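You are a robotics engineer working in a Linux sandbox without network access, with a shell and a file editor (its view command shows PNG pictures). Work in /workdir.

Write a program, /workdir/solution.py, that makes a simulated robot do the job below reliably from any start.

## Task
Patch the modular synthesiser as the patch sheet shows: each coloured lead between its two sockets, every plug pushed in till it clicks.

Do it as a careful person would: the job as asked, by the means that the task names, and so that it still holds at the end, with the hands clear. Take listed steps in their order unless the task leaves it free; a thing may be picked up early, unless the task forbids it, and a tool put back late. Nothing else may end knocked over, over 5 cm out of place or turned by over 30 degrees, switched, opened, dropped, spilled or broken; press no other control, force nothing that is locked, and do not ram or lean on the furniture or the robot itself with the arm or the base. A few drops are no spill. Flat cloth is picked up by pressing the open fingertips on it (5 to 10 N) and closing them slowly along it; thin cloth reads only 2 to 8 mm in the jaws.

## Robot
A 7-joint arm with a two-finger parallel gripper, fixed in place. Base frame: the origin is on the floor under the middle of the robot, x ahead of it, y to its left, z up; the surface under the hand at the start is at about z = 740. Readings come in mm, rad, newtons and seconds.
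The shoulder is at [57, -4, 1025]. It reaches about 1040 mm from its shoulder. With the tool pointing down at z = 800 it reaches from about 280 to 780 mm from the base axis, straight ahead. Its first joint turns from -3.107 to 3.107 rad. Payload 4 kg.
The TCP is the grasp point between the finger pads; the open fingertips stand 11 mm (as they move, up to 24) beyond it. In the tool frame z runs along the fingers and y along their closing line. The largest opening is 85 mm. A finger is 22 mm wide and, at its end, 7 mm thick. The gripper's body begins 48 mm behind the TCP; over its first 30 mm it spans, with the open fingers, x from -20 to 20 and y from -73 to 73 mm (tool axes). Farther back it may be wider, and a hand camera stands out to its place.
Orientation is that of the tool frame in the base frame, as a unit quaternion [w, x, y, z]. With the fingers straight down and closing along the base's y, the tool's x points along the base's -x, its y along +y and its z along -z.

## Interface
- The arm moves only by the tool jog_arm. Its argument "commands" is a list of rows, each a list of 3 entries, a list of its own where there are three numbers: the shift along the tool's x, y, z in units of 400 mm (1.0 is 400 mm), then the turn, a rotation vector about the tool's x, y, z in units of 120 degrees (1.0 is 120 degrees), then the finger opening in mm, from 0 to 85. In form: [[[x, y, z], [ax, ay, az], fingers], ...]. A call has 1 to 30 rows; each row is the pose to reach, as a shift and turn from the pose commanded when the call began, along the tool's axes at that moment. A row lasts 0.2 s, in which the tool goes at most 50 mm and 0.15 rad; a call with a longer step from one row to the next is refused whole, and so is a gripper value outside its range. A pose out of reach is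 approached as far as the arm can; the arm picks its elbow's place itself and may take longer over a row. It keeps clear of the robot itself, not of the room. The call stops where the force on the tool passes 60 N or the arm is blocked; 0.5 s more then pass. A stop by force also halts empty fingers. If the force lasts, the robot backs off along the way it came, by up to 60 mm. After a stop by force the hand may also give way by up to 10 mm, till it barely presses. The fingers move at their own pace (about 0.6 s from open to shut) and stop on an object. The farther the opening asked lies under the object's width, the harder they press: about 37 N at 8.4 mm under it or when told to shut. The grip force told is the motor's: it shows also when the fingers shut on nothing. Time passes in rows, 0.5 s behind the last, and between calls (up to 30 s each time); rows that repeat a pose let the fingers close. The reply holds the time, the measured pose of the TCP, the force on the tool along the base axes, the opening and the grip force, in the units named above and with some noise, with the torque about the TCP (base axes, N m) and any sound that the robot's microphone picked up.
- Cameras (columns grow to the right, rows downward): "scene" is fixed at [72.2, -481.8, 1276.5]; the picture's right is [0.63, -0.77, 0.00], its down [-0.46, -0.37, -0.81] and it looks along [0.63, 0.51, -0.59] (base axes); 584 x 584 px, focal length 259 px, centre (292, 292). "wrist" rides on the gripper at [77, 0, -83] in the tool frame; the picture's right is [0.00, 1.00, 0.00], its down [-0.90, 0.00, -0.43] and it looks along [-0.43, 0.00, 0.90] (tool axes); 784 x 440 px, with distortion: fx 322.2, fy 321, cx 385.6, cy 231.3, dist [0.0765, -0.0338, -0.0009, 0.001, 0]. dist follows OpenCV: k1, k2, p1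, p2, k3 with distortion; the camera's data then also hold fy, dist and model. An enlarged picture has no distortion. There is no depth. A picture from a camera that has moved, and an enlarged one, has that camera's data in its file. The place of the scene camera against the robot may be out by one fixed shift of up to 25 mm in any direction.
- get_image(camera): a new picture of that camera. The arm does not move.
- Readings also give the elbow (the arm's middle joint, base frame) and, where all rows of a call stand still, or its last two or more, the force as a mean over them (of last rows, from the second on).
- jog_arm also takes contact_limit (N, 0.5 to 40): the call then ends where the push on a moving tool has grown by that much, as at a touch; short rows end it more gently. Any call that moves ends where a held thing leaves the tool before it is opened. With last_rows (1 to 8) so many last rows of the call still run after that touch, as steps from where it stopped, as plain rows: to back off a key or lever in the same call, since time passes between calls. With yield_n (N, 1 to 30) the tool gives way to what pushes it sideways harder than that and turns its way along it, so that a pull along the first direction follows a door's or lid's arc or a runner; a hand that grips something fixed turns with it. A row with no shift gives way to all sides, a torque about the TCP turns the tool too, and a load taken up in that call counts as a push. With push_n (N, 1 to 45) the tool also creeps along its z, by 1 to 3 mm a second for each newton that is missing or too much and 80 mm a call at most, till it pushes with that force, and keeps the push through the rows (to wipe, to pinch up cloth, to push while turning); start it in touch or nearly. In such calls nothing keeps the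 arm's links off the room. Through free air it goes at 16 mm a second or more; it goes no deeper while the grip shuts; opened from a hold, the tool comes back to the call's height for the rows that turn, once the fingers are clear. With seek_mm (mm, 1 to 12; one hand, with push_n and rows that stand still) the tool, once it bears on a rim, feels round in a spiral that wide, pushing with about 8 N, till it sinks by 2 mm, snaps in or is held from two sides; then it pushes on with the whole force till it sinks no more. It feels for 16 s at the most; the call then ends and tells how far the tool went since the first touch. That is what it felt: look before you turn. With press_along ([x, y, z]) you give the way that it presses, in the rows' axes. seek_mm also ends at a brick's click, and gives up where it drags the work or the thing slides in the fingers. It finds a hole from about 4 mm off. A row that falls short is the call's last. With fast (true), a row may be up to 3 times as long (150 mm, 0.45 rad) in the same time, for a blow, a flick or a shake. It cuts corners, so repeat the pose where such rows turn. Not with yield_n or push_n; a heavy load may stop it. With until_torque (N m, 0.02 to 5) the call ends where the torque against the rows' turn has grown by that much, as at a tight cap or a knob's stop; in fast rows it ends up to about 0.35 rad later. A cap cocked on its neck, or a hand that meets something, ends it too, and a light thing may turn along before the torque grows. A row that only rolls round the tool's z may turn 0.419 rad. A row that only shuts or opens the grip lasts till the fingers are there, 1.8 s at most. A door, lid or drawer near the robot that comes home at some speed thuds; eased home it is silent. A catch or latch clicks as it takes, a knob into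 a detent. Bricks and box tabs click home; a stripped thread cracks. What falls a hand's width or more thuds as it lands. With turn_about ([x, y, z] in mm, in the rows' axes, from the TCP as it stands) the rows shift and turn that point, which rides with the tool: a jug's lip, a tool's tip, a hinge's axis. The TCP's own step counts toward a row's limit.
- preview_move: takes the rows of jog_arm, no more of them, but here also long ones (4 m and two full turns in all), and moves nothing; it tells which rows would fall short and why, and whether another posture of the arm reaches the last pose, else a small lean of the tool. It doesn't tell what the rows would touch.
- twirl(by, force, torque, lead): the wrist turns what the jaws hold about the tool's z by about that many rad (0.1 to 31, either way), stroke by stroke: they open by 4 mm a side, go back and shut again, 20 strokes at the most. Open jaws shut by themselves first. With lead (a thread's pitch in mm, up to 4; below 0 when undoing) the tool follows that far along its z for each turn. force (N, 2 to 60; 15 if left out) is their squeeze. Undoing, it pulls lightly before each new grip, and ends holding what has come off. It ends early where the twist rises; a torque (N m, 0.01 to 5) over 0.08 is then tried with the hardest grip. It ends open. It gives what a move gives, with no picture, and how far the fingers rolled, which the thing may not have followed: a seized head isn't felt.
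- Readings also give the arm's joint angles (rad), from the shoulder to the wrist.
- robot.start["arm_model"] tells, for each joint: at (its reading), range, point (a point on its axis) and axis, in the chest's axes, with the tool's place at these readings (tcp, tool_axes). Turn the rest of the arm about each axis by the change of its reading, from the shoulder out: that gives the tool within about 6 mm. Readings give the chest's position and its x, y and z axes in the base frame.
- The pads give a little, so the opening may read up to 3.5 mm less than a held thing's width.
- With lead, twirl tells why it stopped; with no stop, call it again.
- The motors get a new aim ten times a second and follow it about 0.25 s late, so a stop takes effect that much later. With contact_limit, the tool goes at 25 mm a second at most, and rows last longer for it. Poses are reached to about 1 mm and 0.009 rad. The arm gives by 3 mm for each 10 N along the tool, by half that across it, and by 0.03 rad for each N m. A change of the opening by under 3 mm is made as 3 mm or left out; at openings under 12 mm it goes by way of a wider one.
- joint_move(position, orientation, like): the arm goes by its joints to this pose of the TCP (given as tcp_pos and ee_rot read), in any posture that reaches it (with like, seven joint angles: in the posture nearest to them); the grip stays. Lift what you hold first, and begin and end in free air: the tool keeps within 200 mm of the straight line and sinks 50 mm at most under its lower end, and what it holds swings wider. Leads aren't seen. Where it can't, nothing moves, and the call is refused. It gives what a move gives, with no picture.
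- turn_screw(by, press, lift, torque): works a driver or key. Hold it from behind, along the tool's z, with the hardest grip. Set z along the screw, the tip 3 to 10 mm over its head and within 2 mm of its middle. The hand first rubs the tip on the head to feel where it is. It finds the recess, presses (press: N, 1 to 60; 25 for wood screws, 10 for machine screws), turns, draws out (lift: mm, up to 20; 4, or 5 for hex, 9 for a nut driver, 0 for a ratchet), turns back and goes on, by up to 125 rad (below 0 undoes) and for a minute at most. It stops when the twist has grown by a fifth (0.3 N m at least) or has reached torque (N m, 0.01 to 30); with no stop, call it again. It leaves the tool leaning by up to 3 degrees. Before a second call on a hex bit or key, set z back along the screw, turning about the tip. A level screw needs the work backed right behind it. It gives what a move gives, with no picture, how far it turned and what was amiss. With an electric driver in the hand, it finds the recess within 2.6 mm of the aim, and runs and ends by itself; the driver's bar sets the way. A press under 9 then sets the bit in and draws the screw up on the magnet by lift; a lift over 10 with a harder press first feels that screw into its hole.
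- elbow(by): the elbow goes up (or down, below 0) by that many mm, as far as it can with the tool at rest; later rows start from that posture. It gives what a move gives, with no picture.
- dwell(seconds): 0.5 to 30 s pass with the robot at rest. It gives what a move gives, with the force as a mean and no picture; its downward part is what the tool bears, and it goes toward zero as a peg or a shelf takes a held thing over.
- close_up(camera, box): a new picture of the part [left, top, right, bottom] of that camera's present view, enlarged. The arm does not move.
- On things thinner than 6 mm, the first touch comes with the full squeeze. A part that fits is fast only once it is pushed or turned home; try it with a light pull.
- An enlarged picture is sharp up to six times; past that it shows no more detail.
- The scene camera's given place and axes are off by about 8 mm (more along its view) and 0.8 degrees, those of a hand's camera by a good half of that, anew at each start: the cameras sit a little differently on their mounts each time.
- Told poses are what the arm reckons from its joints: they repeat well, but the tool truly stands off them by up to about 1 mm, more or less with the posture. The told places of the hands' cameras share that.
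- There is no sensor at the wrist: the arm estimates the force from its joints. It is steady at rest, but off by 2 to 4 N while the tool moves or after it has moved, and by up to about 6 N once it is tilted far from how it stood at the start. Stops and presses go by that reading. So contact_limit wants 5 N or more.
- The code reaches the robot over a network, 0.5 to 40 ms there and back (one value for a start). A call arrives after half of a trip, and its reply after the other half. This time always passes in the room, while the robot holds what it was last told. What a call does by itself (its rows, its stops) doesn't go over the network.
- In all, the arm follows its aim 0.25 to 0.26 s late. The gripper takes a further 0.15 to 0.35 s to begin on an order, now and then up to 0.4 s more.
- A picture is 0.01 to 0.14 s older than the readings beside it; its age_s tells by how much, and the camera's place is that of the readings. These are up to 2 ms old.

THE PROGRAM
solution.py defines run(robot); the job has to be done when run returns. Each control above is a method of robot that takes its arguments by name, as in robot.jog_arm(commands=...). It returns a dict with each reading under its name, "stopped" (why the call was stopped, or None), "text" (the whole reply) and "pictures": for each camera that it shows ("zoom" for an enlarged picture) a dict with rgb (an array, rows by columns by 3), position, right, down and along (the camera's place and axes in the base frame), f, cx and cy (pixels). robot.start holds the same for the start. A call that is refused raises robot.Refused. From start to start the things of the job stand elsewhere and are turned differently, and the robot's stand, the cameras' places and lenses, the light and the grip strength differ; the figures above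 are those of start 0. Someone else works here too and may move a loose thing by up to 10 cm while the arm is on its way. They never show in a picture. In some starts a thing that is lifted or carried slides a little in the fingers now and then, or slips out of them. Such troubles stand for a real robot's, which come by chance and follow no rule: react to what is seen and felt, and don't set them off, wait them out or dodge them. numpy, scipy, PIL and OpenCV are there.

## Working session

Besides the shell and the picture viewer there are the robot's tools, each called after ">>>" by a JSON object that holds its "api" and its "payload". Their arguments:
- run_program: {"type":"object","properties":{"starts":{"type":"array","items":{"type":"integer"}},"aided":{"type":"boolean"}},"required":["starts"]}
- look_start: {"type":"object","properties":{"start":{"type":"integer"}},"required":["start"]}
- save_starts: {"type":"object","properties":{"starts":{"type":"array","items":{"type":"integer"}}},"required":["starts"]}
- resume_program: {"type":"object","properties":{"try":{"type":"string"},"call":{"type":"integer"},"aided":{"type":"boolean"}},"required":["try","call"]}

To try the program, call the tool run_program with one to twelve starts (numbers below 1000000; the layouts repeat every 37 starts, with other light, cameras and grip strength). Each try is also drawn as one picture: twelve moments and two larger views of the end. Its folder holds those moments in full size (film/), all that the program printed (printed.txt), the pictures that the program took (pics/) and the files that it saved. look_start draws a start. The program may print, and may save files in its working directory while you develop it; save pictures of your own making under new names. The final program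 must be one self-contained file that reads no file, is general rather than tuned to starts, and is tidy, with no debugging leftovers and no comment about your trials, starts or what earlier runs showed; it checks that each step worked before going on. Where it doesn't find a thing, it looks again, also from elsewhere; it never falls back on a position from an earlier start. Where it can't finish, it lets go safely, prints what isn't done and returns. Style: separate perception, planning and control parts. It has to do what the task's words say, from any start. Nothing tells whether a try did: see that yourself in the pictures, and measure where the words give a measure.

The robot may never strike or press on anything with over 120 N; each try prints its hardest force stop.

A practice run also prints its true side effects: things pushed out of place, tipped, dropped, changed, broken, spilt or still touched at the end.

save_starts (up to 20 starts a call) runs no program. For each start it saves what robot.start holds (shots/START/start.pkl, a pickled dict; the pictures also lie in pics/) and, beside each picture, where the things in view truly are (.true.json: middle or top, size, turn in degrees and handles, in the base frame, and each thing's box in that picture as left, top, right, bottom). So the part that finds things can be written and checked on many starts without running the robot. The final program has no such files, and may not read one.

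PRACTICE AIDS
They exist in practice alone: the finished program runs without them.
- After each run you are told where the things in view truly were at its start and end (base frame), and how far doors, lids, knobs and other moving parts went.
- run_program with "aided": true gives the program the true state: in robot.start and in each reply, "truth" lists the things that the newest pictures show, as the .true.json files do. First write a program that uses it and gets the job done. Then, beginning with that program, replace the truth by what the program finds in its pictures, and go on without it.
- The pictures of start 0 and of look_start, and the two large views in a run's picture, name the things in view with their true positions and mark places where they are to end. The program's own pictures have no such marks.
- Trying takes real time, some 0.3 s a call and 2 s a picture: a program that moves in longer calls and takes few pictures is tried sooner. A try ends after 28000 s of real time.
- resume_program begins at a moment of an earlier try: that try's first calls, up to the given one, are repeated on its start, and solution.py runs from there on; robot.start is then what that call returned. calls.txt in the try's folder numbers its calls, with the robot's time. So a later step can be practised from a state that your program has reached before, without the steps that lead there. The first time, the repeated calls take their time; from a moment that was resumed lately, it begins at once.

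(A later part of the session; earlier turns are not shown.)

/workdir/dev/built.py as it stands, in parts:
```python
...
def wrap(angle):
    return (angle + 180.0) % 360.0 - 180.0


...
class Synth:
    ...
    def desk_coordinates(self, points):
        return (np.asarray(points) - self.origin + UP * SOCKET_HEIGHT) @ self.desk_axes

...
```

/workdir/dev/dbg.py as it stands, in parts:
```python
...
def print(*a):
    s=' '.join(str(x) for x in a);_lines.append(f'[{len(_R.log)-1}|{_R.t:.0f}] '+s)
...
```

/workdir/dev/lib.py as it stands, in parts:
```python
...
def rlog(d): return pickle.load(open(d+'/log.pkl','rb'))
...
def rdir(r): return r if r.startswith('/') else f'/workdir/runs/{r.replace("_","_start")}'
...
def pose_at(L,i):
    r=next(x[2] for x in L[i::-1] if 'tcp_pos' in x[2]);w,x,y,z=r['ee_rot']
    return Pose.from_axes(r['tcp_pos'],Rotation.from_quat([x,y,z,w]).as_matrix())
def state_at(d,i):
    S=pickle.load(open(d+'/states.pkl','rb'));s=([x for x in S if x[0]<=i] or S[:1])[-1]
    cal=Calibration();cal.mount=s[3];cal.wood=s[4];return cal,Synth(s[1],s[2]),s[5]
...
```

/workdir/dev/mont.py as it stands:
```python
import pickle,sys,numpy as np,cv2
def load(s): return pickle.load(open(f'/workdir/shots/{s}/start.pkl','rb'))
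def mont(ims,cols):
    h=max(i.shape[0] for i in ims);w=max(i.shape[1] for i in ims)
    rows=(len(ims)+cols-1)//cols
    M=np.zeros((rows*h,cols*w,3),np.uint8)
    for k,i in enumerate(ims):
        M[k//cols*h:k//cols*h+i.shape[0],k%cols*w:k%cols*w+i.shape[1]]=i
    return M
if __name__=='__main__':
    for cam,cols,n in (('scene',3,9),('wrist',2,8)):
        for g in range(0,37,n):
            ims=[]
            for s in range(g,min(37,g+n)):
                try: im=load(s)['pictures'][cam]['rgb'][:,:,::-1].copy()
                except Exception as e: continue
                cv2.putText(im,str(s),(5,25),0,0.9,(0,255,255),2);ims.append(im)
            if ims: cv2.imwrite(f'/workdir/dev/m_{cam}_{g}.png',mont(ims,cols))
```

```bash
cd /workdir/dev; cat src/80_job.py; cat dbg.py lib.py
```

```text
# =============================================================================
# Control: the job
# =============================================================================

MOST_ROUNDS = 45
MOST_IDLE_ROUNDS = 14
PUSH_FORCES = (30.0, 45.0)
TOUCH_LIMIT, CORD_LIMIT = 8.0, 14.0

# Looks, as (target in desk coordinates, azimuth against the synthesiser's, tilt, distance).
DESK_LOOKS = (((0, 60, 20), 0, 6, 400), ((-370, 50, 0), 20, 0, 400), ((370, 50, 0), -25, 0, 400))
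PANEL_LOOKS = (((-60, 0, 57), -45, 22, 340), ((60, 0, 57), 30, 22, 340))
SHEET_LOOKS = (((0, -260, 200), -5, 40, 480), ((0, -260, 200), -20, 35, 420), ((0, -260, 160), 15, 45, 540))
SEARCH_LOOKS = (((-150, 120, 0), -30, 0, 330), ((150, 120, 0), -60, 0, 330),
                ((-480, -20, 0), 0, 15, 430), ((480, -20, 0), -40, 15, 430))


class GiveUp(Exception):
    """The job cannot go on."""


class Job:
    """Looks, lets the planner choose a move, makes it, and looks again, till every plug is home."""

    def __init__(self, robot):
        self.arm = Arm(robot)
        self.kinematics = self.arm.kinematics
        self.start_view = View(robot.start["pictures"]["wrist"], self.arm.calibration)
        self.synth = None
        self.scene = None
        self.patch = {}
        self.clicked = set()
        self.failures = []
        self.trail = []

    @property
    def desk_z(self):
        return self.synth.desk_z if self.synth else NOMINAL_DESK_Z

    # ---- going about with empty fingers

    def rise(self):
        pose = self.arm.pose
        if pose.place[2] < self.desk_z + TRAVEL_HEIGHT - 5:
            clear = self.kinematics.within_reach(pose.at_height(max(pose.place[2], self.desk_z + 120)))
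            self.arm.follow([clear, overhead(self.kinematics, pose, self.desk_z)])

    def travel(self, pose, posture):
        """Go by the joints; where the arm finds no way, by way of an upright posture."""
        self.rise()
        try:
            self.arm.swing_to(pose, posture)
        except Setback:
            self.arm.swing_to(*self.kinematics.upright(self.kinematics.bearing(pose.place), 0))
            self.arm.swing_to(pose, posture)

    def look(self, target, azimuth, tilt, distance):
        """A picture of the target, or None where the arm does not get there."""
        pose, postures = reachable_viewpoint(self.kinematics, self.desk_z, target, azimuth, tilt, distance)
        for posture in sorted(postures, key=lambda joints: np.abs(joints - self.arm.joints).sum()):
            try:
                self.travel(pose, posture)
                self.arm.set_opening(WIDE_OPEN)
                return self.arm.view()
            except Setback as setback:
                print("A look failed:", setback)
        return None

    def looks(self, table):
        for target, azimuth, tilt, distance in table:
            view = self.look(self.synth.on_desk(target), self.synth.azimuth + azimuth, tilt, distance)
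            if view:
                yield view

    # ---- finding out how things stand

    def search_synth(self, view):
        """Find the synthesiser in that picture, or else look round for it."""
        centre = self.synth.origin if self.synth else self.arm.pose.place
        bearing = self.kinematics.bearing(centre)
        for turn, reach in [*grid((0, -30, 30), (560, 430)), *grid((-60, 60), (520,)), (None, None)]:
            synth = find_synth(view, self.synth) if view else None
            if synth:
                return synth
            if reach:
                target = self.kinematics.shoulder * (1, 1, 0) + heading(bearing + turn) * reach
                view = self.look(target + UP * (self.desk_z + SOCKET_HEIGHT), bearing + turn - 10, 5, 430)
        raise GiveUp("the synthesiser was not found")

    def calibrate(self):
        """Fit the camera's mount and the panel together, from views that agree on where the panel is."""
        for _ in range(3):
            views = list(self.looks(PANEL_LOOKS + DESK_LOOKS[::-1]))
            self.arm.calibration.mount = np.zeros(6)
            synth = self.synth
            for reach in (9, 3.5, 3.5):
                synth, _ = fit_synth(views, synth, reach, height_doubt=10, calibrate=True)
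            close = views[:len(PANEL_LOOKS)] + views[-1:]
            if all(count_of(LAMPS, match_marks(view, synth, 2.5)[0]) >= 3 for view in close):
                self.synth = synth
                self.arm.calibration.learn_wood(views, synth)
                return
            self.synth = self.search_synth(views[-1] if views else None)
        raise GiveUp("the panel could not be measured")

    def read_patch(self):
        for look in SHEET_LOOKS:
            for _ in self.looks([look]):
                for zoom in (1.7, 1.2):
                    patch = read_sheet(self.arm.close_view(self.synth.on_desk(look[0]), zoom), self.synth)
                    if patch:
                        return patch
        raise GiveUp("the patch sheet could not be read")

    def missing_plugs(self):
        """The colours of which fewer than two plugs are in sight."""
        seated = [colour for colour, _ in self.scene.seated.values()]
        return [colour for colour in self.patch if seated.count(colour) + len(self.scene.loose[colour]) < 2]

    def survey(self):
        """Look at the panel and the desk; at less where a begun lead is in sight, at more where plugs are not."""
        views = list(self.looks(DESK_LOOKS[:1]))
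        self.synth = self.search_synth(views[0] if views else None)
        edge = self.scene.edge if self.scene else None
        if edge and views:
            self.scene = Scene.seen_in(views, self.synth, edge)
            for colour, _ in self.scene.seated.values():
                if any(np.linalg.norm(plug.place - self.synth.origin) < 330 for plug in self.scene.loose[colour]):
                    return
        views += self.looks(DESK_LOOKS[1:])
        self.scene = Scene.seen_in(views, self.synth, edge)
        for look in SEARCH_LOOKS:
            if self.missing_plugs():
                views += self.looks([look])
                self.scene = Scene.seen_in(views, self.synth, self.scene.edge)

    def unfinished(self):
        """The sockets that do not yet have their plug home, with the colour that belongs there."""
        def home(number, colour):
            seen, gap = self.scene.seated.get(number, (None, 0))
            return seen == colour and gap < 4.5 and number in self.clicked
        return {number: colour for colour, sockets in self.patch.items() for number in sockets
                if not (self.scene and home(number, colour))}

    # ---- handling a plug

    def sight_plug(self, plug, earlier_views):
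        """The plug as a close look, and those before it, show it."""
        view = self.arm.close_view(plug.place, 2.5)
        found, score = plug_on_desk(view, plug.colour, plug.place)
        if score < 0.3:
            raise Setback(f"the {plug.colour} plug is not where it was seen")
        views = [*earlier_views, view]
        found, agreement = plug_close_up(views, found, self.desk_z)
        if agreement < 0.5 or abs(wrap(found.azimuth - plug.azimuth)) > 40:
            raise Setback(f"the {plug.colour} plug does not lie as it was seen")
        return found, view

    def sight_grip(self, expected):
        """How the plug sits between the fingers, and the picture that shows it."""
        pose = self.arm.pose
        view = self.arm.close_view(pose.to_base(expected.point(-12)), 2.5)
        grip = held_plug(view, pose, expected)
        if grip is None or not self.arm.holds_plug:
            raise Setback(f"the {expected.colour} plug is not held properly")
        return grip, view

    def pick_up(self, move):
        """Take the move's plug off the desk; returns the grip."""
        arm = self.arm
        self.travel(overhead(self.kinematics, move.grasp(self.desk_z), self.desk_z), move.posture)
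        arm.set_opening(GRASP_OPENING + 12)
        views = []
        for level in range(len(LOOK_HEIGHTS)):
            arm.follow([descent(self.kinematics, move.grasp(self.desk_z))[level]], stride=25.0)
            plug, view = self.sight_plug(move.plug, views)
            views.append(view)
            move = replace(move, plug=plug)
        grasp = move.grasp(self.desk_z)
        arm.set_opening(GRASP_OPENING)
        try:
            arm.creep([grasp.shifted(UP * 20), grasp], TOUCH_LIMIT)
        except Setback:
            if np.linalg.norm(arm.pose.place - grasp.place) > 4.5:
                raise
        grip = move.plug.in_tool(arm.pose)
        self.trail = [arm.pose]
        arm.set_opening(0.0)
        if not arm.holds_plug:
            raise Setback(f"the fingers shut to {arm.width:.1f} mm on the {move.plug.colour} plug")
        self.carry([self.kinematics.within_reach(grasp.shifted(UP * 25))], cautious=True)
        return self.sight_grip(grip)[0]

    def carry(self, corners, cautious):
        """Take the held plug through the corners, noting the way so that it can be brought back."""
        here = self.arm.pose.turned_near(self.trail[-1].azimuth)
        turns = 360 * round((here.azimuth - corners[0].azimuth) / 360)
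        path = fine_path(self.kinematics, here, [replace(c, azimuth=c.azimuth + turns) for c in corners], 25.0)
        try:
            if cautious:
                self.arm.creep(path, CORD_LIMIT)
            else:
                self.arm.follow(path, stride=25.0, smoothing=6)
        finally:
            reached = self.arm.pose
            nearest = np.argmin([row_count(reached.turned_near(pose.azimuth), pose, 25.0) for pose in path])
            self.trail += path[:nearest + 1]
        if not self.arm.holds_plug:
            raise Setback("the plug has slipped out of the fingers")

    def let_go(self):
        """Open the fingers a little and draw them off the plug."""
        self.arm.set_opening(GRASP_OPENING)
        self.trail = []
        pose = self.arm.pose
        self.arm.follow([pose.shifted(unit(UP - pose.axes[:, 2]) * 35)], stride=15.0)

    def sight_socket(self, number, view):
        """The panel, shifted to where that socket's ring shows, or else the marks round it."""
        offset = socket_offset(view, self.synth, number)
        if offset is not None:
            return replace(self.synth, origin=self.synth.origin + offset)
        synth, marks = fit_synth([self.arm.view()], self.synth, 3.9, height_doubt=0.5)
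        if len(marks) < 4:
            raise Setback("the panel is not where it was seen")
        return synth

    def push_home(self, number, grip):
        """Push till the plug clicks; returns how far it then stands out from home."""
        for force in PUSH_FORCES:
            if self.arm.press(self.synth.inward, force):
                self.clicked.add(number)
            grip, _ = self.sight_grip(grip)
            gap = (self.synth.socket(number) - grip.in_base(self.arm.pose).point(0)) @ self.synth.inward
            if number in self.clicked or gap > PIN_LENGTH - 5:
                break
        return gap

    def insert(self, number, grip):
        """From before the socket, bring the pin into it and push it home."""
        for _ in range(3):
            for gap in (PIN_LENGTH + 23, PIN_LENGTH + 3):
                grip, view = self.sight_grip(grip)
                synth = self.sight_socket(number, view)
                pose = holding(grip, synth.plug_at(number, grip.colour, gap))
                if not clears_things(pose.shifted(synth.inward * (gap - 12)), PLUG_WIDTH, synth, 0.0):
                    raise Setback("the plug has turned too far in the fingers")
                self.arm.creep([pose], CORD_LIMIT)
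            self.clicked.discard(number)
            if self.push_home(number, grip) < PIN_LENGTH - 12 or number in self.clicked:
                return
            self.arm.follow([holding(grip, synth.plug_at(number, grip.colour, STANDOFF))], stride=10.0)
        raise Setback(f"the pin did not find socket {number}")

    def make(self, move):
        grip = self.pick_up(move)
        for corners, cautious in move.stages(self.scene, self.kinematics, self.arm.pose, grip):
            self.carry(corners, cautious)
        if move.socket:
            self.insert(move.socket, grip)
        self.let_go()

    def press_again(self, number):
        """Take hold of a plug that is in its socket but has not clicked, and push it home."""
        colour, gap = self.scene.seated[number]
        plug = self.synth.plug_at(number, colour, max(gap, 0.0))
        for tilt in Planner(self.scene, self.patch, self.kinematics, []).inserting_tilts(colour, number):
            level = lying_plug(colour, np.zeros(3), 0, 0)
            grip = level.in_tool(grasp_pose(level, tilt, False, 0).shifted(np.array([-3.0, 0, -3.0])))
            pose = holding(grip, plug)
            entry = overhead(self.kinematics, pose, self.desk_z)
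            above = pose.shifted(UP * 45)
            for posture in self.kinematics.postures(entry):
                if self.kinematics.follow(posture, fine_path(self.kinematics, entry, [above, pose], 40)) is not None:
                    self.travel(entry, posture)
                    self.arm.set_opening(GRASP_OPENING)
                    self.arm.follow([above], stride=25.0)
                    self.arm.creep([pose], TOUCH_LIMIT)
                    self.arm.set_opening(0.0)
                    self.clicked.discard(number)
                    if self.push_home(number, grip) < 1.5:
                        self.clicked.add(number)
                    self.let_go()
                    return
        raise Setback(f"the plug in socket {number} is out of reach")

    def recover(self):
        """After a setback: bring a held plug back to where it lay, and get the hand clear."""
        arm = self.arm
        try:
            in_socket = self.synth.case_distance(arm.pose.place) < GRIP_POINT + PIN_LENGTH - 8
            if arm.opening == 0 and arm.width > 2 and len(self.trail) > 1 and not in_socket:
                arm.follow(self.trail[:0:-1], stride=25.0)
                arm.creep([self.trail[0].shifted(UP * 2)], TOUCH_LIMIT)
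        except Setback as setback:
            print("The plug could not be laid back:", setback)
        try:
            if arm.opening == 0:
                self.let_go()
            self.rise()
        except Setback as setback:
            print("The hand could not be drawn back:", setback)

    # ---- the whole

    def one_round(self):
        """Do the next step towards the patch."""
        for number, colour in self.unfinished().items():
            if self.scene.seated.get(number, (None,))[0] == colour:
                return self.press_again(number)
        move = Planner(self.scene, self.patch, self.kinematics, self.failures).next_move()
        if move is None:
            raise Setback("no loose plug can be taken")
        try:
            self.make(move)
        except Setback:
            self.failures.append(move.plug.place)
            raise

    def work(self):
        self.synth = self.search_synth(self.start_view)
        self.calibrate()
        self.patch = self.read_patch()
        fewest, idle_rounds = math.inf, 0
        for _ in range(MOST_ROUNDS):
            self.survey()
            left = len(self.unfinished())
            if not left:
                return
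            idle_rounds = 0 if left < fewest else idle_rounds + 1
            fewest = min(fewest, left)
            if idle_rounds > MOST_IDLE_ROUNDS:
                break
            try:
                self.one_round()
            except Setback as setback:
                print("Setback:", setback)
                self.recover()
        raise GiveUp("too many steps failed")


def run(robot):
    job = Job(robot)
    try:
        job.work()
        print("Patched:", ", ".join(f"{colour} {a} to {b}" for colour, (a, b) in job.patch.items()))
    except (GiveUp, Setback) as reason:
        job.recover()
        left = ", ".join(f"{colour} in socket {number}" for number, colour in job.unfinished().items())
        print(f"Stopped, as {reason}. Not done: {left or 'the whole patch'}.")


# ---- development wrapper
import time as _time, pickle as _pickle, traceback as _tb
_lines=[]
_print=print
def print(*a):
    s=' '.join(str(x) for x in a);_lines.append(f'[{len(_R.log)-1}|{_R.t:.0f}] '+s)
class _Rec:
    def __init__(s,robot): s._r=robot;s.start=robot.start;s.Refused=robot.Refused;s.log=[('start',{},s._strip(robot.start))];s.t=0;s.truth={}
    def _strip(s,r):
        r=dict(r);r['pictures']={c:{k:v for k,v in p.items() if k!='rgb'} for c,p in r.get('pictures',{}).items()};return r
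    def __getattr__(s,name):
        f=getattr(s._r,name)
        def g(**kw):
            r=f(**kw);s.log.append((name,kw,s._strip(r)));s.t=r.get('t',s.t)
            x=[l for l in r.get('text','').splitlines() if l.startswith(('heard','stopped','the tool went'))]
            if x: print('   ~',name,' | '.join(x)[:170])
            return r
        return g
def _fmt(j,x):
    if isinstance(x,Move):
        d=j.synth.desk_coordinates
        return f'{x.plug.colour}@{d(x.plug.place).round()} az{wrap(x.plug.azimuth-j.synth.azimuth):.0f} tilt{x.tilt} f{int(x.flipped)} -> {x.socket or d(x.goal.place).round()} park{None if x.park is None else d(x.park)[:2].round()} turn{x.turn:.0f}'
    if isinstance(x,Plug): return f'{x.place.round(1)} th{math.degrees(math.atan2(x.axis[2],-x.axis[0])):.1f}'
    if isinstance(x,float): return f'{x:.1f}'
    return str(x)
def _trace(name,before=False):
    f=getattr(Job,name)
    def g(j,*a,**k):
        if before: print(name,*[_fmt(j,x) for x in a])
        r=f(j,*a,**k)
        if name=='survey':
            d=j.synth.desk_coordinates;_states.append((len(_R.log)-1,j.synth.origin,j.synth.azimuth,j.arm.calibration.mount.copy(),j.arm.calibration.wood,j.scene.edge))
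            print('survey',{n:(c[0],round(float(g_),1)) for n,(c,g_) in j.scene.seated.items()},' '.join(f'{c[0]}({d(p.place)[0]:.0f},{d(p.place)[1]:.0f},{wrap(p.azimuth-j.synth.azimuth):.0f})' for c,ps in j.scene.loose.items() for p in ps))
            if len(_states)>=_MAXROUNDS: raise GiveUp('round limit of the test')
        elif name=='sight_plug': print('  plug',j.synth.desk_coordinates(r[0].place).round(1),f'az{wrap(r[0].azimuth-j.synth.azimuth):.1f} p{r[0].pitch:.1f}')
        elif name=='sight_socket': print('  socket',((r.origin-j.synth.origin)@j.synth.panel_axes).round(1))
        elif not before: print(' ',name,_fmt(j,r[0] if isinstance(r,tuple) else r))
        return r
    setattr(Job,name,g)
_states=[];_MAXROUNDS=99
for _n in ('survey','sight_plug','sight_grip','sight_socket','push_home'): _trace(_n)
for _n in ('make','press_again'): _trace(_n,True)
_run=run
def run(robot):
    global _R
    _R=_Rec(robot);t0=_time.time();np.set_printoptions(suppress=True)
    try: _run(_R)
    except Exception: print(_tb.format_exc())
    finally:
        _pickle.dump(_R.log,open('log.pkl','wb'));_pickle.dump(_states,open('states.pkl','wb'))
        open('trace.txt','w').write('\n'.join(_lines)+'\n')
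        _print(_lines[-1][-300:],'| setbacks',sum('Setback:' in l for l in _lines),'| real',round(_time.time()-t0))
import glob,pickle,json,time,sys
_src=''.join(open(f).read() for f in sorted(glob.glob('/workdir/dev/src/*.py')))
open('/workdir/dev/built.py','w').write(_src)
sys.path.insert(0,'/workdir/dev')
from built import *
from mont import mont,load
np.set_printoptions(suppress=True,precision=2,linewidth=170)
def things(s):
    T={}
    for c in ('scene','wrist'):
        for t in json.load(open(f'/workdir/shots/{s}/pics/000_{c}.true.json'))['things']: T[(t['name'],tuple(t['centre']))]=t
    return list(T.values())
def true_plug(t):
    a=direction(t['yaw']-90,t['tilt']-90);return Plug(t['name'].split()[0],np.array(t['centre'])-14*a,a)
def true_synth(T):
    for t in T:
        if t['name'].startswith('mod'): return Synth(np.array(t['centre'])-61.6*heading(t['yaw']+90)-7*UP,t['yaw']+90)
def pic(f):
    j=json.load(open(f[:-4]+'.json'));j['rgb']=cv2.imread(f)[:,:,::-1].copy();return j
def rlog(d): return pickle.load(open(d+'/log.pkl','rb'))
def run_views(d,cal,kind='wrist'):
    return [View(pic(f),cal) for f in sorted(glob.glob(f'{d}/pics/*_{kind}.png'))]
def survey_of(d):
    cal=Calibration();V=run_views(d,cal)[:7]
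    sy=next(s for s in map(find_synth,V) if s)
    for reach in (9,3.5,3.5): sy,m=fit_synth(V,sy,reach,10,True)
    cal.learn_wood(V,sy);return cal,V,sy
def rdir(r): return r if r.startswith('/') else f'/workdir/runs/{r.replace("_","_start")}'
def run_pics(d):
    L=rlog(d);F=sorted((f for f in glob.glob(d+'/pics/*.png') if not f.split('/')[-1].startswith('000')),key=lambda f:int(f.split('/')[-1].split('_')[0]))
    return dict(zip([i for i,x in enumerate(L) if x[0] in('get_image','close_up')],F))
def pose_at(L,i):
    r=next(x[2] for x in L[i::-1] if 'tcp_pos' in x[2]);w,x,y,z=r['ee_rot']
    return Pose.from_axes(r['tcp_pos'],Rotation.from_quat([x,y,z,w]).as_matrix())
def state_at(d,i):
    S=pickle.load(open(d+'/states.pkl','rb'));s=([x for x in S if x[0]<=i] or S[:1])[-1]
    cal=Calibration();cal.mount=s[3];cal.wood=s[4];return cal,Synth(s[1],s[2]),s[5]
def view_at(d,i): return View(pic(run_pics(d)[i]),state_at(d,i)[0])
```

```bash
cd /workdir/dev; cat src/34_desk.py src/35_plugs.py; cat tr.sh sh.py mk.sh; ls /workdir/runs | tail -30
```

```text
# =============================================================================
# Perception: the desk
# =============================================================================

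DESK_CELL = 2.0
DESK_RIGHT, DESK_FRONT = np.arange(-660, 661, DESK_CELL), np.arange(-220, 401, DESK_CELL)


def desk_grid(height):
    """The desk coordinates of the cells of a map, at that height."""
    right, front = np.meshgrid(DESK_RIGHT, DESK_FRONT)
    return np.stack([right, front, np.full_like(right, height)], axis=-1)


def hidden_by_synth(view, synth, points):
    """Whether the case, or the room that seated plugs take, lies between the camera and the points."""
    points = np.asarray(points)
    rise = np.arange(4.0, CASE_HEIGHT, 8).reshape(-1, *[1] * points.ndim)
    line = points + (view.place - points) * rise / np.maximum(view.place[2] - points[..., 2:], 1)
    along, slope, outward = np.moveaxis((line - synth.origin) @ synth.panel_axes, -1, 0)
    seated = (np.abs(along) < MODULE_EDGES[-1]) & (np.abs(slope) < 9) & (outward < BODY_BACK)
    return np.any((synth.case_distance(line) < 2) | seated, axis=0)


def well_seen(view, synth, points):
    """Whether the points of the desk are in the picture, unhidden, and not seen at a slant."""
    sight = view.place - points
    steep = sight[..., 2] > 0.55 * np.linalg.norm(sight, axis=-1)
    return view.shows(points, border=4) & steep & ~hidden_by_synth(view, synth, points)


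def front_edge(views, synth, inside):
    """The desk's front edge, as a point on it and its outward normal.

    It is the line beyond the inside points along which all views show a step.
    """
    cells = synth.on_desk(desk_grid(0.0))
    steps, seen = 0.0, 0.0
    for view in views:
        shown = view.shows(cells, border=6)
        shade = cv2.GaussianBlur(np.log(view.sample(view.grey, cells) + 8), (0, 0), sigmaX=4, sigmaY=0.7)
        steps = steps + shown * np.minimum(np.abs(np.gradient(shade, axis=0)) / 0.04, 1)
        seen = seen + shown
    inside = synth.desk_coordinates(inside)
    columns = np.arange(len(DESK_RIGHT))
    best = (0.45, 0.0, inside[:, 1].max())
    for slope in np.arange(-0.3, 0.3, 0.004):
        fronts = np.arange((inside[:, 1] - slope * inside[:, 0]).max() - 10, DESK_FRONT[-1], DESK_CELL)
        rows = np.rint((fronts[:, None] + slope * DESK_RIGHT - DESK_FRONT[0]) / DESK_CELL).astype(int)
        within = (rows >= 0) & (rows < len(DESK_FRONT))
        rows = rows * within
        support = (steps[rows, columns] * within).sum(axis=1) / ((seen[rows, columns] * within).sum(axis=1) + 100)
        if len(fronts):
            best = max(best, (support.max(), slope, fronts[support.argmax()]))
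    _, slope, front = best
    return synth.on_desk((0, front, 0)), synth.desk_axes @ unit((-slope, 1, 0))


def lead_maps(views, synth):
    """For each colour, a map of the desk of where it shows; each cell is taken from the nearest view of it."""
    cells = synth.on_desk(desk_grid(3.0))
    coarse = cells[::4, ::4]
    nearness = []
    for view in views:
        seen = cv2.resize(well_seen(view, synth, coarse).astype(np.float32), cells.shape[1::-1]) > 0.9
        seen &= blur(view.sample(view.grey, cells), 4) > 0.35 * np.percentile(view.grey, 75)
        nearness.append(seen / np.linalg.norm(cells - view.place, axis=-1))
    nearest, seen = np.argmax(nearness, axis=0), np.max(nearness, axis=0) > 0
    return {colour: seen * np.choose(nearest, [view.sample(view.colour(colour), cells) for view in views])
            for colour in LEAD_CHROMA}


# =============================================================================
# Perception: plugs
# =============================================================================

def grid(*axes):
    return np.array(list(itertools.product(*axes)), float)


# Points of a plug seen from above, as (behind the shoulder, aside), that have its colour or have not.
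PLUG_BODY = grid((9, 14, 20, 26, 31), (-4.5, 0, 4.5))
PLUG_BOOT = grid((38, 42, 46), (0,))
PLUG_FLANKS = grid((10, 20, 30), (-13, 13))
PLUG_BOOT_FLANKS = grid((43, 47), (-8, 8))
PLUG_PIN = grid((-1, -6, -12), (-3, 0, 3))


def plug_on_desk(view, colour, spot):
    """The level plug near that spot that best fits the colours, and how well it does (0 to 1)."""
    trials = grid(np.arange(0, 360, 10), np.arange(-8, 9, 2), (-2, 0, 2))
    angles = np.radians(trials[:, 0])
    axes = np.column_stack([np.cos(angles), np.sin(angles), 0 * angles])
    sides = np.cross(UP, axes)
    places = spot + axes * trials[:, 1:2] + sides * trials[:, 2:]

    def share(pattern):
        points = (places[:, None] + axes[:, None] * (GRIP_POINT - pattern[:, :1])
                  + sides[:, None] * pattern[:, 1:])
        return view.sample(view.colour(colour), points).mean(axis=1)

    scores = (0.7 * share(PLUG_BODY) + 0.3 * share(PLUG_BOOT) - 0.6 * share(PLUG_PIN)
              - 0.4 * share(PLUG_FLANKS) - 0.3 * share(PLUG_BOOT_FLANKS))
    best = scores.argmax()
    return Plug(colour, places[best], axes[best]), scores[best]


def body_outline(plug, eye):
    """Points on the outline of a plug's coloured body as seen from the eye, and their neighbours along it."""
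    aside = unit(np.cross(plug.axis, eye - plug.place))
    toward = np.cross(aside, plug.axis)
    from_behind = (eye - plug.point(BODY_BACK)) @ plug.axis < 0
    back_arc = np.array((104, 114, 124, 134) if from_behind else (44, 52, 60, 68))
    sides = grid(np.linspace(BODY_FRONT + 3, BODY_BACK - 3, 6), (-87, 87))
    rims = np.vstack([grid((BODY_FRONT,), np.linspace(-56, 56, 8)), grid((BODY_BACK,), [*back_arc, *-back_arc])])

    def on_body(stations):
        angles = np.radians(stations[:, 1:])
        return plug.point(stations[:, 0]) + BODY_RADIUS * (toward * np.cos(angles) + aside * np.sin(angles))

    return on_body(np.vstack([sides, rims])), on_body(np.vstack([sides + (1, 0), rims + (0, 2)]))


def match_outline(view, plug, reach):
    """For each point of the outline: its outward normal, the nearest edge of the colour, and whether it is one."""
    points, neighbours = map(view.project, body_outline(plug, view.place))
    normals = (neighbours - points) @ [[0, 1], [-1, 0]]
    normals /= np.linalg.norm(normals, axis=1, keepdims=True) + 1e-9
    normals *= np.sign(np.sum(normals * (points - points.mean(axis=0)), axis=1, keepdims=True))
    scale = view.mm_per_pixel(plug.place)
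    gap = max(1.0, 0.4 / scale)
    count = math.ceil(2 * reach / scale / gap) + 4
    offsets = np.arange(-count, count + 1) * gap / 2
    lines = (points[:, None] + normals[:, None] * offsets[:, None]).astype(np.float32)
    colour, shade = (cv2.remap(image, lines[..., 0], lines[..., 1], cv2.INTER_LINEAR, borderMode=cv2.BORDER_REPLICATE)
                     for image in (view.colour(plug.colour), view.shade(plug.colour)))
    inner, outer = np.maximum.accumulate(colour, axis=1)[:, 2:-6], colour[:, 8:]
    falls = np.maximum(0.7 * (colour[:, 2:-6] - colour[:, 6:-2]) + 1.3 * (shade[:, 2:-6] - shade[:, 6:-2]), 0)
    falls *= np.clip(0.4 + inner / 0.25, 0, 1) * np.clip((0.8 - outer) / 0.5, 0, 1)
    offsets = offsets[4:-4]
    steepest = offsets[np.argmax(falls * (1 - 0.4 * np.abs(offsets) / offsets[-1]), axis=1)]
    weights = falls * (np.abs(offsets - steepest[:, None]) < 1.2 * gap) + 1e-9
    edges = points + normals * (weights @ offsets / weights.sum(axis=1))[:, None]
    return normals, edges, weights.max(axis=1) > 0.3


def fit_plug(views, plug, frame, doubt, reaches=(4.0, 2.0, 1.2)):
    """Fit a plug to its outline in the views; returns the fit and the share of the outline that agrees.

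    The doubt is how far it may lie off the given one: along the frame's three axes (mm), and
    turned about the frame's second and third (degrees).
    """
    doubt = np.array(doubt, float)
    values = np.zeros(5)

    def moved(change):
        change = change * doubt
        return Plug(plug.colour, plug.place + frame @ change[:3],
                    turn_matrix(frame[:, 1:] @ np.radians(change[3:])) @ plug.axis)

    def errors(change):
        trial = moved(change)
        return np.concatenate([
            np.sum(normals * (view.project(body_outline(trial, view.place)[0]) - edges), axis=1)
            * view.mm_per_pixel(trial.place) for view, (normals, edges, _) in zip(views, matches)])

    for reach in reaches:
        matches = [match_outline(view, moved(values), reach) for view in views]
        found = np.concatenate([match[2] for match in matches])
        misses = errors(values)
        slopes = np.column_stack([(errors(values + step) - misses) / 0.01 for step in 0.01 * np.eye(5)])
        step = np.zeros(5)
        for tolerance in (reach, reach / 2, reach / 4):
            weights = found / (1 + ((misses + slopes @ step) / tolerance) ** 2) / 0.5 ** 2
            step = -np.linalg.solve((slopes.T * weights) @ slopes + np.eye(5), (slopes.T * weights) @ misses + values)
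        values = values + step
    leeway = 0.4 + 0.5 * max(view.mm_per_pixel(plug.place) for view in views)
    return moved(values), float(np.mean(found & (np.abs(errors(values)) < leeway)))


def level_frame(azimuth):
    return np.column_stack([heading(azimuth), heading(azimuth + 90), UP])


def lying_plug(colour, spot, azimuth, desk_z):
    return Plug(colour, spot * (1, 1, 0) + UP * (desk_z + AXIS_HEIGHT), heading(azimuth))


def loose_plugs(view, synth, colour):
    """The plugs of that colour that one picture shows on the desk, each with a score."""
    spots = synth.on_desk(desk_grid(AXIS_HEIGHT))
    body = blur(view.sample(view.colour(colour), spots), 3.5 / DESK_CELL)
    found = []
    for column, row in peaks(body, int(12 / DESK_CELL), 0.5, 16):
        spot = spots[row, column]
        if not well_seen(view, synth, spot):
            continue
        plug, score = plug_on_desk(view, colour, spot)
        if score > 0.4:
            plug, agreement = fit_plug([view], plug, level_frame(plug.azimuth), (5, 5, 0.5, 3, 15))
            if agreement > 0.5 and view.shows(plug.point([0, BOOT_END])).all():
                found.append((score * agreement / view.mm_per_pixel(spot) ** 0.5, plug))
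    return found


def distinct_plugs(scored):
    """The best of each group of sightings of one plug, best first."""
    plugs = []
    for _, plug in sorted(scored, key=lambda sighting: -sighting[0]):
        if all(np.linalg.norm(plug.place - other.place) > 13 for other in plugs):
            plugs.append(plug)
    return plugs


def plug_close_up(views, plug, desk_z):
    """A loose plug as close views show it: flat on the desk, unless a raised one fits clearly better."""
    frame = level_frame(plug.azimuth)
    flat, flat_agreement = fit_plug(views, lying_plug(plug.colour, plug.place, plug.azimuth, desk_z), frame,
                                    (6, 6, 0.3, 0.5, 15))
    fits = [fit_plug(views, replace(flat, place=place), frame, (6, 6, 5, 12, 15), (4.0, 3.0, 2.0, 1.2))
            for place in flat.place + np.outer((0, 8, 16), unit(views[-1].place - flat.place))]
    raised, agreement = max(fits, key=lambda fit: fit[1])
    clearly = agreement > flat_agreement + 0.12 and raised.place[2] > desk_z + AXIS_HEIGHT - 1
    return (raised, agreement) if clearly else (flat, flat_agreement)


def seated_plug(views, synth, number):
    """The colour of the plug in that socket and how far it stands out from home, or None."""
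    def filled(plug):
        shares = []
        for view in views:
            outline = body_outline(plug, view.place)[0]
            inside = outline + 0.3 * (plug.place - outline)
            if view.shows(inside).all():
                shares.append(view.sample(view.colour(plug.colour), inside[None]).mean())
        return np.mean(sorted(shares)[-2:]) if shares else 0.0

    plug = max((synth.plug_at(number, colour, gap) for colour in LEAD_CHROMA for gap in (0, 7, 14, 21)), key=filled)
    if filled(plug) < 0.45:
        return None
    clear = [view for view in views if view.shows(plug.place)]
    plug, _ = fit_plug(clear, plug, synth.panel_axes[:, [2, 0, 1]], (8, 0.5, 0.5, 1, 1))
    return plug.colour, (synth.socket(number) - plug.point(0)) @ synth.inward


def held_plug(view, pose, expected):
    """The plug between the fingers, in tool axes, or None. It may have slid or turned about the closing line."""
    def fit(forward, down, turn):
        guess = Plug(expected.colour, expected.place + (forward, 0, down),
                     turn_matrix((0, math.radians(turn), 0)) @ expected.axis)
        return fit_plug([view], guess.in_base(pose), pose.axes, (6, 1.5, 4, 10, 1))

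    plug, agreement = fit(0, 0, 0)
    if agreement < 0.8:
        plug, agreement = max(itertools.starmap(fit, grid((0, -6, 6), (0, -4, 4), (0, -15, 15))), key=lambda f: f[1])
    return plug.in_tool(pose) if agreement > 0.6 else None
#!/bin/bash
# short trace
for r in "$@"; do echo "== $r"; grep -vE '\]   (plug|sight_grip|socket)' /workdir/runs/${r/_/_start}/trace.txt | sed -E 's/; the commanded pose.*//; s/the force on the tool changed by as much as was asked/CONTACT/; s/it sank and bears again, or is held from two sides/sank/; s/the tool went since the first touch/went/; s/stopped in row [0-9]+: //; s/   ~ jog_arm/ ~/; s/[\x27]//g; s/\. +/ /g' | awk '/went:.*snap.*sank/{next} /survey/{sub(/\{.*\}/,"{" gsub(/\(., /,"&") "}")} {print}' | cut -c1-190; done
# sh.py cols scale run:call,call ...   (nearest picture at or before each call)
from lib import *
ims=[];sc=float(sys.argv[2])
for a in sys.argv[3:]:
    r,cs=a.split(':');P=run_pics(rdir(r))
    for c in cs.split(','):
        k=max(i for i in P if i<=int(c));im=cv2.resize(cv2.imread(P[k]),None,fx=sc,fy=sc,interpolation=cv2.INTER_AREA)
        cv2.putText(im,f'{r}:{k}',(5,16),0,0.5,(0,255,255),1);ims.append(im)
cv2.imwrite('/workdir/dev/o.png',mont(ims,int(sys.argv[1])))
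#!/bin/bash
# mk.sh [maxrounds]  -> debug build ; mk.sh final -> clean build
cd /workdir/dev
if [ "$1" = final ]; then cat src/*.py > ../solution.py; else cat src/*.py dbg.py | sed "s/_MAXROUNDS=99/_MAXROUNDS=${1:-99}/" > ../solution.py; fi
python -c "import ast;ast.parse(open('/workdir/solution.py').read())"; wc -l ../solution.py
002_start1
004_start0
005_start0
006_start0
007_start1
007_start13
007_start14
007_start2
007_start24
007_start7
008_start13
008_start2
009_start1
009_start13
009_start2
009_start24
```

```bash
cd /workdir/dev; grep -v 'socket \[' ../runs/009_start13/trace.txt | cut -c1-220 | head -150
```

```text
[9|41] A look failed: joint_move was refused: it found no way there; nothing moved
[20|64] survey {} r(316,48,-165) r(272,60,-165) y(-422,106,167) y(-379,116,167) b(123,158,-105) b(135,114,-106) g(-186,150,175) g(-232,146,174) p(412,-7,-169) p(457,-16,-169)
[20|64] make blue@[135. 114.   7.] az-106 tilt18.0 f0 -> 4 park[160.  50.] turn106
[24|75]   plug [135.2 113.4   7.3] az-105.0 p-0.0
[26|77]   plug [135.2 113.4   7.3] az-105.1 p0.0
[31|83]   sight_grip [ 3.5 -0.3 19.8] th17.9
[36|111]   sight_grip [ 6.2  0.5 16.4] th20.8
[38|112]   sight_grip [ 7.7  0.5 14.2] th23.4
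[40|126]    ~ jog_arm the tool went since the first touch: [20.4, -3.1, -10.7] | heard: snap | stopped in row 10: it sank and bears again, or is held from two sides; the commanded pose is now 
[41|126]   sight_grip [ 8.8  0.3 13.1] th25.0
[41|126]   push_home 4.5
[47|137] survey {4: ('b', -1.1)} r(272,60,-166) r(317,48,-165) y(-379,116,162) b(73,79,-52) g(-187,150,173) g(-233,145,173) p(413,-7,-172) p(458,-15,-172)
[47|137] make blue@[73. 79.  7.] az-52 tilt18.0 f0 -> 6 parkNone turn52
[51|144]   plug [73.  78.1  7.2] az-53.0 p-0.1
[53|145]   plug [73.  78.   7.2] az-53.2 p-0.1
[58|151]   sight_grip [ 3.8 -0.2 18.4] th19.1
[60|162]   sight_grip [ 4.6  0.6 18.4] th20.0
[62|164]   sight_grip [ 5.   0.5 17.7] th20.8
[64|173]    ~ jog_arm the tool went since the first touch: [18.0, -2.4, -10.9] | heard: snap | stopped in row 10: it sank and bears again, or is held from two sides; the commanded pose is now 
[65|173]   sight_grip [ 5.8  0.2 17.3] th18.6
[65|173]   push_home 1.2
[75|192] survey {4: ('b', -0.5), 6: ('b', -0.1)} r(317,49,-164) r(272,60,-165) y(-423,106,167) y(-379,117,164) g(-232,146,174) g(-187,150,173) p(412,-6,-169) p(458,-15,-169)
[75|192] make green@[-187.  150.    7.] az173 tilt18.0 f0 -> 7 park[268.  90.] turn-173
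[79|209]   plug [-186.6  149.9    7.3] az174.0 p-0.0
[81|210]   plug [-186.8  150.1    7.3] az174.0 p-0.1
[86|216]   sight_grip [ 2.3 -0.4 19.1] th19.1
[87|220]    ~ jog_arm stopped in row 4: the force on the tool changed by as much as was asked; the commanded pose now lies on the row's line, as far along as the tool got
[87|220] Setback: stopped in row 4: the force on the tool changed by as much as was asked; the commanded pose now lies on the row's line, as far along as the tool got
[89|224]    ~ jog_arm stopped in row 2: the force on the tool changed by as much as was asked; the commanded pose now lies on the row's line, as far along as the tool got
[89|224] The plug could not be laid back: stopped in row 2: the force on the tool changed by as much as was asked; the commanded pose now lies on the row's line, as far along as the tool got
[99|252] survey {4: ('b', -0.1), 6: ('b', 0.1)} r(272,60,-165) r(316,49,-165) y(-423,106,167) y(-379,116,163) g(-232,146,174) g(-189,153,172) p(412,-6,-169) p(457,-15,-169)
[99|252] make yellow@[-379.  116.    7.] az163 tilt18.0 f0 -> 2 park[148.  50.] turn197
[103|270]   plug [-379.   117.4    7.3] az167.1 p-0.0
[105|271]   plug [-379.   117.4    7.3] az167.0 p-0.1
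[110|277]   sight_grip [ 3.6  0.3 18.2] th19.6
[116|313]   sight_grip [ 5.1 -0.  18. ] th18.9
[118|314]   sight_grip [ 6.3  0.3 15.9] th21.2
[120|327]    ~ jog_arm the tool went since the first touch: [19.5, -3.5, -11.5] | heard: snap | stopped in row 10: it sank and bears again, or is held from two sides; the commanded pose is now 
[121|327]   sight_grip [ 6.8  0.3 17.9] th15.7
[121|327]   push_home 0.5
[131|348] survey {2: ('y', 1.1), 4: ('b', -0.5), 6: ('b', -0.7)} r(272,60,-165) r(316,49,-165) y(-34,90,-40) g(-232,145,174) g(-190,152,171) p(412,-6,-170) p(457,-15,-170)
[131|348] make yellow@[-34.  90.   7.] az-40 tilt14.0 f0 -> 8 parkNone turn40
[135|358]   plug [-31.4  89.3   7.2] az-44.3 p-0.1
[137|359]   plug [-31.3  89.3   7.2] az-44.3 p-0.1
[142|366]   sight_grip [ 2.8  0.2 19.3] th14.6
[144|377]   sight_grip [ 4.7  0.3 17.3] th17.6
[146|378]   sight_grip [ 5.   0.3 16.8] th18.2
[148|386]    ~ jog_arm the tool went since the first touch: [20.5, -3.0, -11.9] | heard: snap | stopped in row 10: it sank and bears again, or is held from two sides; the commanded pose is now 
[149|386]   sight_grip [ 3.6  0.2 19.7] th10.9
[149|386]   push_home -1.9
[152|390] A look failed: the arm fell short of a pose
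[154|401] A look failed: joint_move was refused: it found no way there; nothing moved
[163|428] survey {2: ('y', -1.0), 4: ('b', 1.5), 6: ('b', 1.5), 8: ('y', 1.1)} r(317,48,-164) r(272,59,-165) g(-189,152,172) g(-232,145,174) p(412,-7,-169) p(457,-16,-170)
[163|428] make purple@[412.  -7.   7.] az-169 tilt18.0 f0 -> 11 park[-88.  90.] turn-191
[167|438]   plug [412.1  -7.5   7.3] az-168.6 p-0.0
[169|439]   plug [412.2  -7.4   7.3] az-168.6 p-0.0
[174|445]   sight_grip [ 4.9 -0.3 18.1] th20.7
[180|479]   sight_grip [ 7.7  0.  15.9] th22.7
[182|480]   sight_grip [ 7.9  0.1 15.2] th23.6
[184|490]    ~ jog_arm the tool went since the first touch: [20.3, -3.2, -10.8] | heard: snap | stopped in row 10: it sank and bears again, or is held from two sides; the commanded pose is now 
[185|490]   sight_grip [ 9.1  0.1 14.1] th24.4
[185|490]   push_home 4.3
[189|502] A look failed: joint_move was refused: it found no way there; nothing moved
[192|513] survey {2: ('y', 2.6), 4: ('b', -0.8), 6: ('b', 3.9), 8: ('y', 2.1), 11: ('p', -0.2)} r(272,60,-166) r(317,48,-165) g(-189,152,171) g(-232,144,172) p(67,120,58)
[192|513] make purple@[ 67. 120.   7.] az58 tilt14.0 f0 -> 9 parkNone turn-58
[196|532]   plug [ 66.6 119.6   7.3] az56.4 p-0.1
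[198|533]   plug [ 66.6 119.5   7.2] az56.3 p-0.2
[201|542] Setback: the fingers shut to 16.9 mm on the purple plug
[205|553] A look failed: joint_move was refused: it found no way there; nothing moved
[208|564] survey {2: ('y', 3.6), 4: ('b', -1.5), 6: ('b', 4.0), 8: ('y', 0.1), 11: ('p', 1.4)} r(272,60,-165) r(317,47,-164) g(-189,152,171) g(-232,145,173) p(68,124,63)
[208|564] make purple@[ 68. 124.   7.] az63 tilt18.0 f0 -> 9 parkNone turn-63
[212|583]   plug [ 67.1 123.6   7.2] az63.4 p-0.1
[214|585]   plug [ 67.1 123.6   7.2] az63.2 p-0.2
[219|591]   sight_grip [ 3.8  0.9 17.7] th20.7
[221|601]   sight_grip [ 5.3  0.2 17.3] th19.6
[223|602]   sight_grip [ 5.3  0.1 17.1] th19.7
[225|610]    ~ jog_arm the tool went since the first touch: [19.5, -3.1, -10.0] | heard: snap | stopped in row 10: it sank and bears again, or is held from two sides; the commanded pose is now 
[226|610]   sight_grip [ 5.8  0.3 16.9] th18.4
[226|610]   push_home 3.4
[230|624] A look failed: joint_move was refused: it found no way there; nothing moved
[237|645] survey {2: ('y', 2.0), 4: ('b', 0.2), 6: ('b', 3.7), 7: ('b', 26.3), 8: ('y', 4.5), 9: ('p', 1.8), 11: ('p', 0.9)} r(272,59,-165) r(316,48,-165) g(-231,145,174) g(-189,152,171)
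[237|645] press_again 8
[243|678]    ~ jog_arm the tool went since the first touch: [1.0, 0.5, 0.6]
[244|678] Setback: the yellow plug is not held properly
[254|697] survey {2: ('y', 1.0), 4: ('b', 0.1), 6: ('b', 3.4), 7: ('b', 29.0), 8: ('y', 2.1), 9: ('p', 2.0), 11: ('p', 1.6)} r(317,48,-165) r(272,60,-165) g(-189,152,172) g(-232,145,172)
[254|697] press_again 8
[260|730]    ~ jog_arm the tool went since the first touch: [1.5, -0.1, 1.7]
[261|730]   sight_grip [-4.6 -1.4 22.6] th17.8
[262|747]    ~ jog_arm the tool went since the first touch: [0.4, 0.8, 0.7]
[263|747] Setback: the yellow plug is not held properly
[265|751] The hand could not be drawn back: the arm fell short of a pose
[273|767] survey {2: ('y', 1.4), 4: ('b', 0.3), 6: ('b', 3.0), 7: ('b', 30.9), 8: ('y', 3.6), 9: ('p', 0.9), 11: ('p', 1.2)} r(272,60,-165) r(317,48,-165) g(-231,145,174) g(-189,153,172)
[273|767] press_again 8
[279|800]    ~ jog_arm the tool went since the first touch: [0.5, 0.2, 0.2]
[280|800]   sight_grip [-6.3 -1.2 19.8] th18.0
[281|817]    ~ jog_arm the tool went since the first touch: [0.0, -0.3, 0.0]
[282|817]   sight_grip [-6.8 -1.1 20.2] th17.6
[282|817]   push_home -1.7
[292|837] survey {2: ('y', 1.6), 4: ('b', -0.3), 6: ('b', 3.1), 7: ('b', 28.0), 8: ('y', 0.2), 9: ('p', 2.0), 11: ('p', 1.7)} r(272,60,-165) r(317,48,-165) g(-189,152,171) g(-232,145,172)
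[292|837] make green@[-232.  145.    7.] az172 tilt18.0 f0 -> 10 parkNone turn-172
[296|854]   plug [-231.8  145.1    7.3] az173.7 p-0.0
[298|855]   plug [-231.9  145.2    7.4] az173.8 p-0.0
[303|861]   sight_grip [ 3.5  0.  17.9] th20.1
[304|875]    ~ jog_arm stopped in row 18: the force on the tool changed by as much as was asked; the commanded pose now lies on the row's line, as far along as the tool got
[304|875] Setback: stopped in row 18: the force on the tool changed by as much as was asked; the commanded pose now lies on the row's line, as far along as the tool got
[308|885] The hand could not be drawn back: the arm fell short of a pose
[316|910] survey {2: ('y', 1.8), 4: ('b', -0.1), 6: ('b', 2.4), 7: ('b', 29.2), 8: ('y', 3.7), 9: ('p', 1.9), 11: ('p', 1.5)} r(317,48,-165) r(272,59,-165) g(-227,167,52) g(-83,59,-137)
[316|910] make green@[-227.  167.    7.] az52 tilt14.0 f0 -> 10 parkNone turn-52
[320|920]   plug [-229.   166.2    7.2] az50.9 p-0.1
[322|921]   plug [-227.7  167.1   10.1] az51.0 p-9.5
[327|928]   sight_grip [ 3.   1.  15.8] th14.0
[328|932]    ~ jog_arm stopped in row 4: the force on the tool changed by as much as was asked; the commanded pose now lies on the row's line, as far along as the tool got
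[328|932] Setback: stopped in row 4: the force on the tool changed by as much as was asked; the commanded pose now lies on the row's line, as far along as the tool got
[340|955] survey {2: ('y', 1.7), 4: ('b', -0.1), 6: ('b', 3.1), 7: ('b', 28.7), 8: ('y', 0.5), 9: ('p', 2.2), 11: ('p', 2.5)} r(272,60,-166) r(316,48,-165) g(-224,183,57) g(-87,49,-129)
[340|955] Stopped, as round limit of the test. Not done: red in socket 1, red in socket 5, green in socket 7, green in socket 10.
```

```bash
cd /workdir/dev; rm -f o.png; cat > q.py <<'E'
from lib import *
d=rdir(sys.argv[1]);L=rlog(d);a,b=map(int,sys.argv[2].split('-'))
for i in range(a,b+1):
    n,kw,r=L[i]
    if 'tcp_pos' not in r: print(i,n);continue
    cal,sy,e=state_at(d,i);p=pose_at(L,i)
    print(i,n,f"t{r['t']:.1f}",sy.desk_coordinates(p.place).round(0),f'az{wrap(p.azimuth-sy.azimuth):.0f} ti{p.tilt:.0f} le{p.lean:.0f}','F',(np.array(r['ft_force'])@sy.desk_axes).round(1),'w',r['width'],'j',np.array(r['joint angles']).round(2),{k:v for k,v in kw.items() if k not in('commands','position','orientation','like','press_along')},len(kw.get('commands',[])),(r['stopped'] or '')[:60])
E
python q.py 009_13 82-90; python q.py 009_13 300-308;  python q.py 009_13 324-332; python sh.py 2 0.8 009_13:72,74,96,316
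```

```text
82 jog_arm t211.4 [-187.  146.   57.] az174 ti18 le0 F [ 1.9  1.3 -1.2] w 24.4 j [ 0.3   0.64 -0.06  1.98 -0.2   0.8  -0.45] {} 2 
83 jog_arm t213.3 [-186.  146.   27.] az174 ti18 le-0 F [2.9 1.3 0.4] w 24.4 j [ 0.29  0.71 -0.06  1.99 -0.21  0.71 -0.43] {'contact_limit': 8.0} 3 
84 jog_arm t214.6 [-186.  146.   27.] az174 ti18 le-0 F [3.  1.3 0.6] w 14.8 j [ 0.29  0.71 -0.06  1.99 -0.21  0.71 -0.43] {} 2 
85 jog_arm t216.2 [-186.  146.   52.] az174 ti18 le-0 F [ 2.3  1.4 -0.8] w 14.8 j [ 0.3   0.65 -0.06  1.98 -0.2   0.78 -0.45] {'contact_limit': 14.0} 2 
86 close_up
87 jog_arm t220.2 [-185.  141.  125.] az174 ti7 le-0 F [ 2.4 -3.3 -5.3] w 14.8 j [ 0.41  0.39 -0.    2.05 -0.11  0.79 -0.59] {'contact_limit': 14.0} 28 stopped in row 4: the force on the tool changed by as much a
88 jog_arm t221.9 [-186.  147.   52.] az174 ti18 le0 F [2.5 1.6 1.1] w 14.8 j [ 0.3   0.65 -0.06  1.99 -0.2   0.77 -0.45] {} 6 
89 jog_arm t223.6 [-187.  147.   33.] az174 ti18 le0 F [1.9 1.1 2.3] w 14.8 j [ 0.3   0.69 -0.06  2.   -0.2   0.72 -0.44] {'contact_limit': 8.0} 2 stopped in row 2: the force on the tool changed by as much a
90 jog_arm t224.9 [-187.  147.   33.] az174 ti18 le0 F [2.1 0.3 1.3] w 23.7 j [ 0.3   0.69 -0.06  2.   -0.2   0.72 -0.44] {} 2 
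300 jog_arm t858.2 [-231.  141.   28.] az174 ti18 le-0 F [1.5 0.3 0.4] w 23.7 j [ 0.36  0.74 -0.08  1.9  -0.21  0.76 -0.52] {'contact_limit': 8.0} 3 
301 jog_arm t859.5 [-231.  141.   28.] az174 ti18 le0 F [ 1.5 -0.1  0.7] w 14.8 j [ 0.37  0.74 -0.08  1.9  -0.21  0.75 -0.53] {} 2 
302 jog_arm t861.2 [-231.  138.   52.] az174 ti18 le-0 F [ 1.9 -5.3 -1.8] w 14.8 j [ 0.37  0.69 -0.08  1.89 -0.21  0.82 -0.54] {'contact_limit': 14.0} 2 
303 close_up
304 jog_arm t875.2 [-35.  94. 170.] az76 ti-9 le-1 F [-4.9 -2.  -4.9] w 14.3 j [ 0.55  0.27  0.49  2.08  0.03  0.87 -2.07] {'contact_limit': 14.0} 30 stopped in row 18: the force on the tool changed by as much 
305 jog_arm t879.7 [-229.  142.   54.] az174 ti18 le0 F [ 3.1 -0.3  1.7] w 14.3 j [ 0.36  0.68 -0.08  1.89 -0.2   0.83 -0.54] {} 20 
306 jog_arm t881.4 [-231.  136.   32.] az174 ti18 le-0 F [ 3.9 -5.2  5.6] w 14.3 j [ 0.36  0.73 -0.08  1.89 -0.21  0.77 -0.53] {'contact_limit': 8.0} 2 
307 jog_arm t883.3 [-232.  135.   33.] az174 ti18 le-0 F [ 1.3  0.9 -1.6] w 24.4 j [ 0.36  0.73 -0.08  1.88 -0.21  0.77 -0.53] {} 2 
308 jog_arm t884.8 [-231.  136.   64.] az174 ti18 le-0 F [ 1.4  0.5 -0.6] w 24.4 j [ 0.36  0.67 -0.08  1.87 -0.2   0.86 -0.54] {} 5 
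324 jog_arm t924.6 [-229.  166.   27.] az51 ti4 le-0 F [ 1.4 -0.1 -0.3] w 23.9 j [ 0.3   0.64 -0.44  2.25  0.88  0.33  2.38] {'contact_limit': 8.0} 3 
325 jog_arm t926.0 [-229.  166.   27.] az51 ti4 le-0 F [ 1.1 -0.5 -0.3] w 14.8 j [ 0.3   0.64 -0.44  2.25  0.88  0.33  2.38] {} 2 
326 jog_arm t927.6 [-229.  166.   51.] az51 ti5 le0 F [-0.2  0.2 -1.1] w 14.8 j [ 0.22  0.59 -0.56  2.24  0.8   0.41  2.46] {'contact_limit': 14.0} 2 
327 close_up
328 jog_arm t931.8 [-229.  159.  130.] az51 ti4 le-1 F [ 1.5 -5.9 -5.5] w 14.8 j [-0.    0.46 -0.83  2.12  0.55  0.7   2.7 ] {'contact_limit': 14.0} 23 stopped in row 4: the force on the tool changed by as much a
329 jog_arm t933.5 [-228.  170.   52.] az51 ti4 le0 F [ 1.  -0.1 -0.9] w 14.8 j [ 0.2   0.59 -0.59  2.24  0.81  0.44  2.43] {} 6 
330 jog_arm t935.2 [-229.  167.   29.] az51 ti4 le-0 F [ 0.8  0.1 -1.6] w 14.8 j [ 0.27  0.64 -0.49  2.25  0.89  0.36  2.36] {'contact_limit': 8.0} 2 
331 jog_arm t936.5 [-229.  166.   29.] az51 ti4 le-0 F [ 1.   0.2 -1. ] w 24.4 j [ 0.27  0.64 -0.49  2.25  0.9   0.36  2.37] {} 2 
332 jog_arm t938.0 [-228.  167.   64.] az51 ti4 le-0 F [ 0.9  0.5 -0.9] w 24.4 j [ 0.15  0.58 -0.64  2.22  0.78  0.48  2.48] {} 5 
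```

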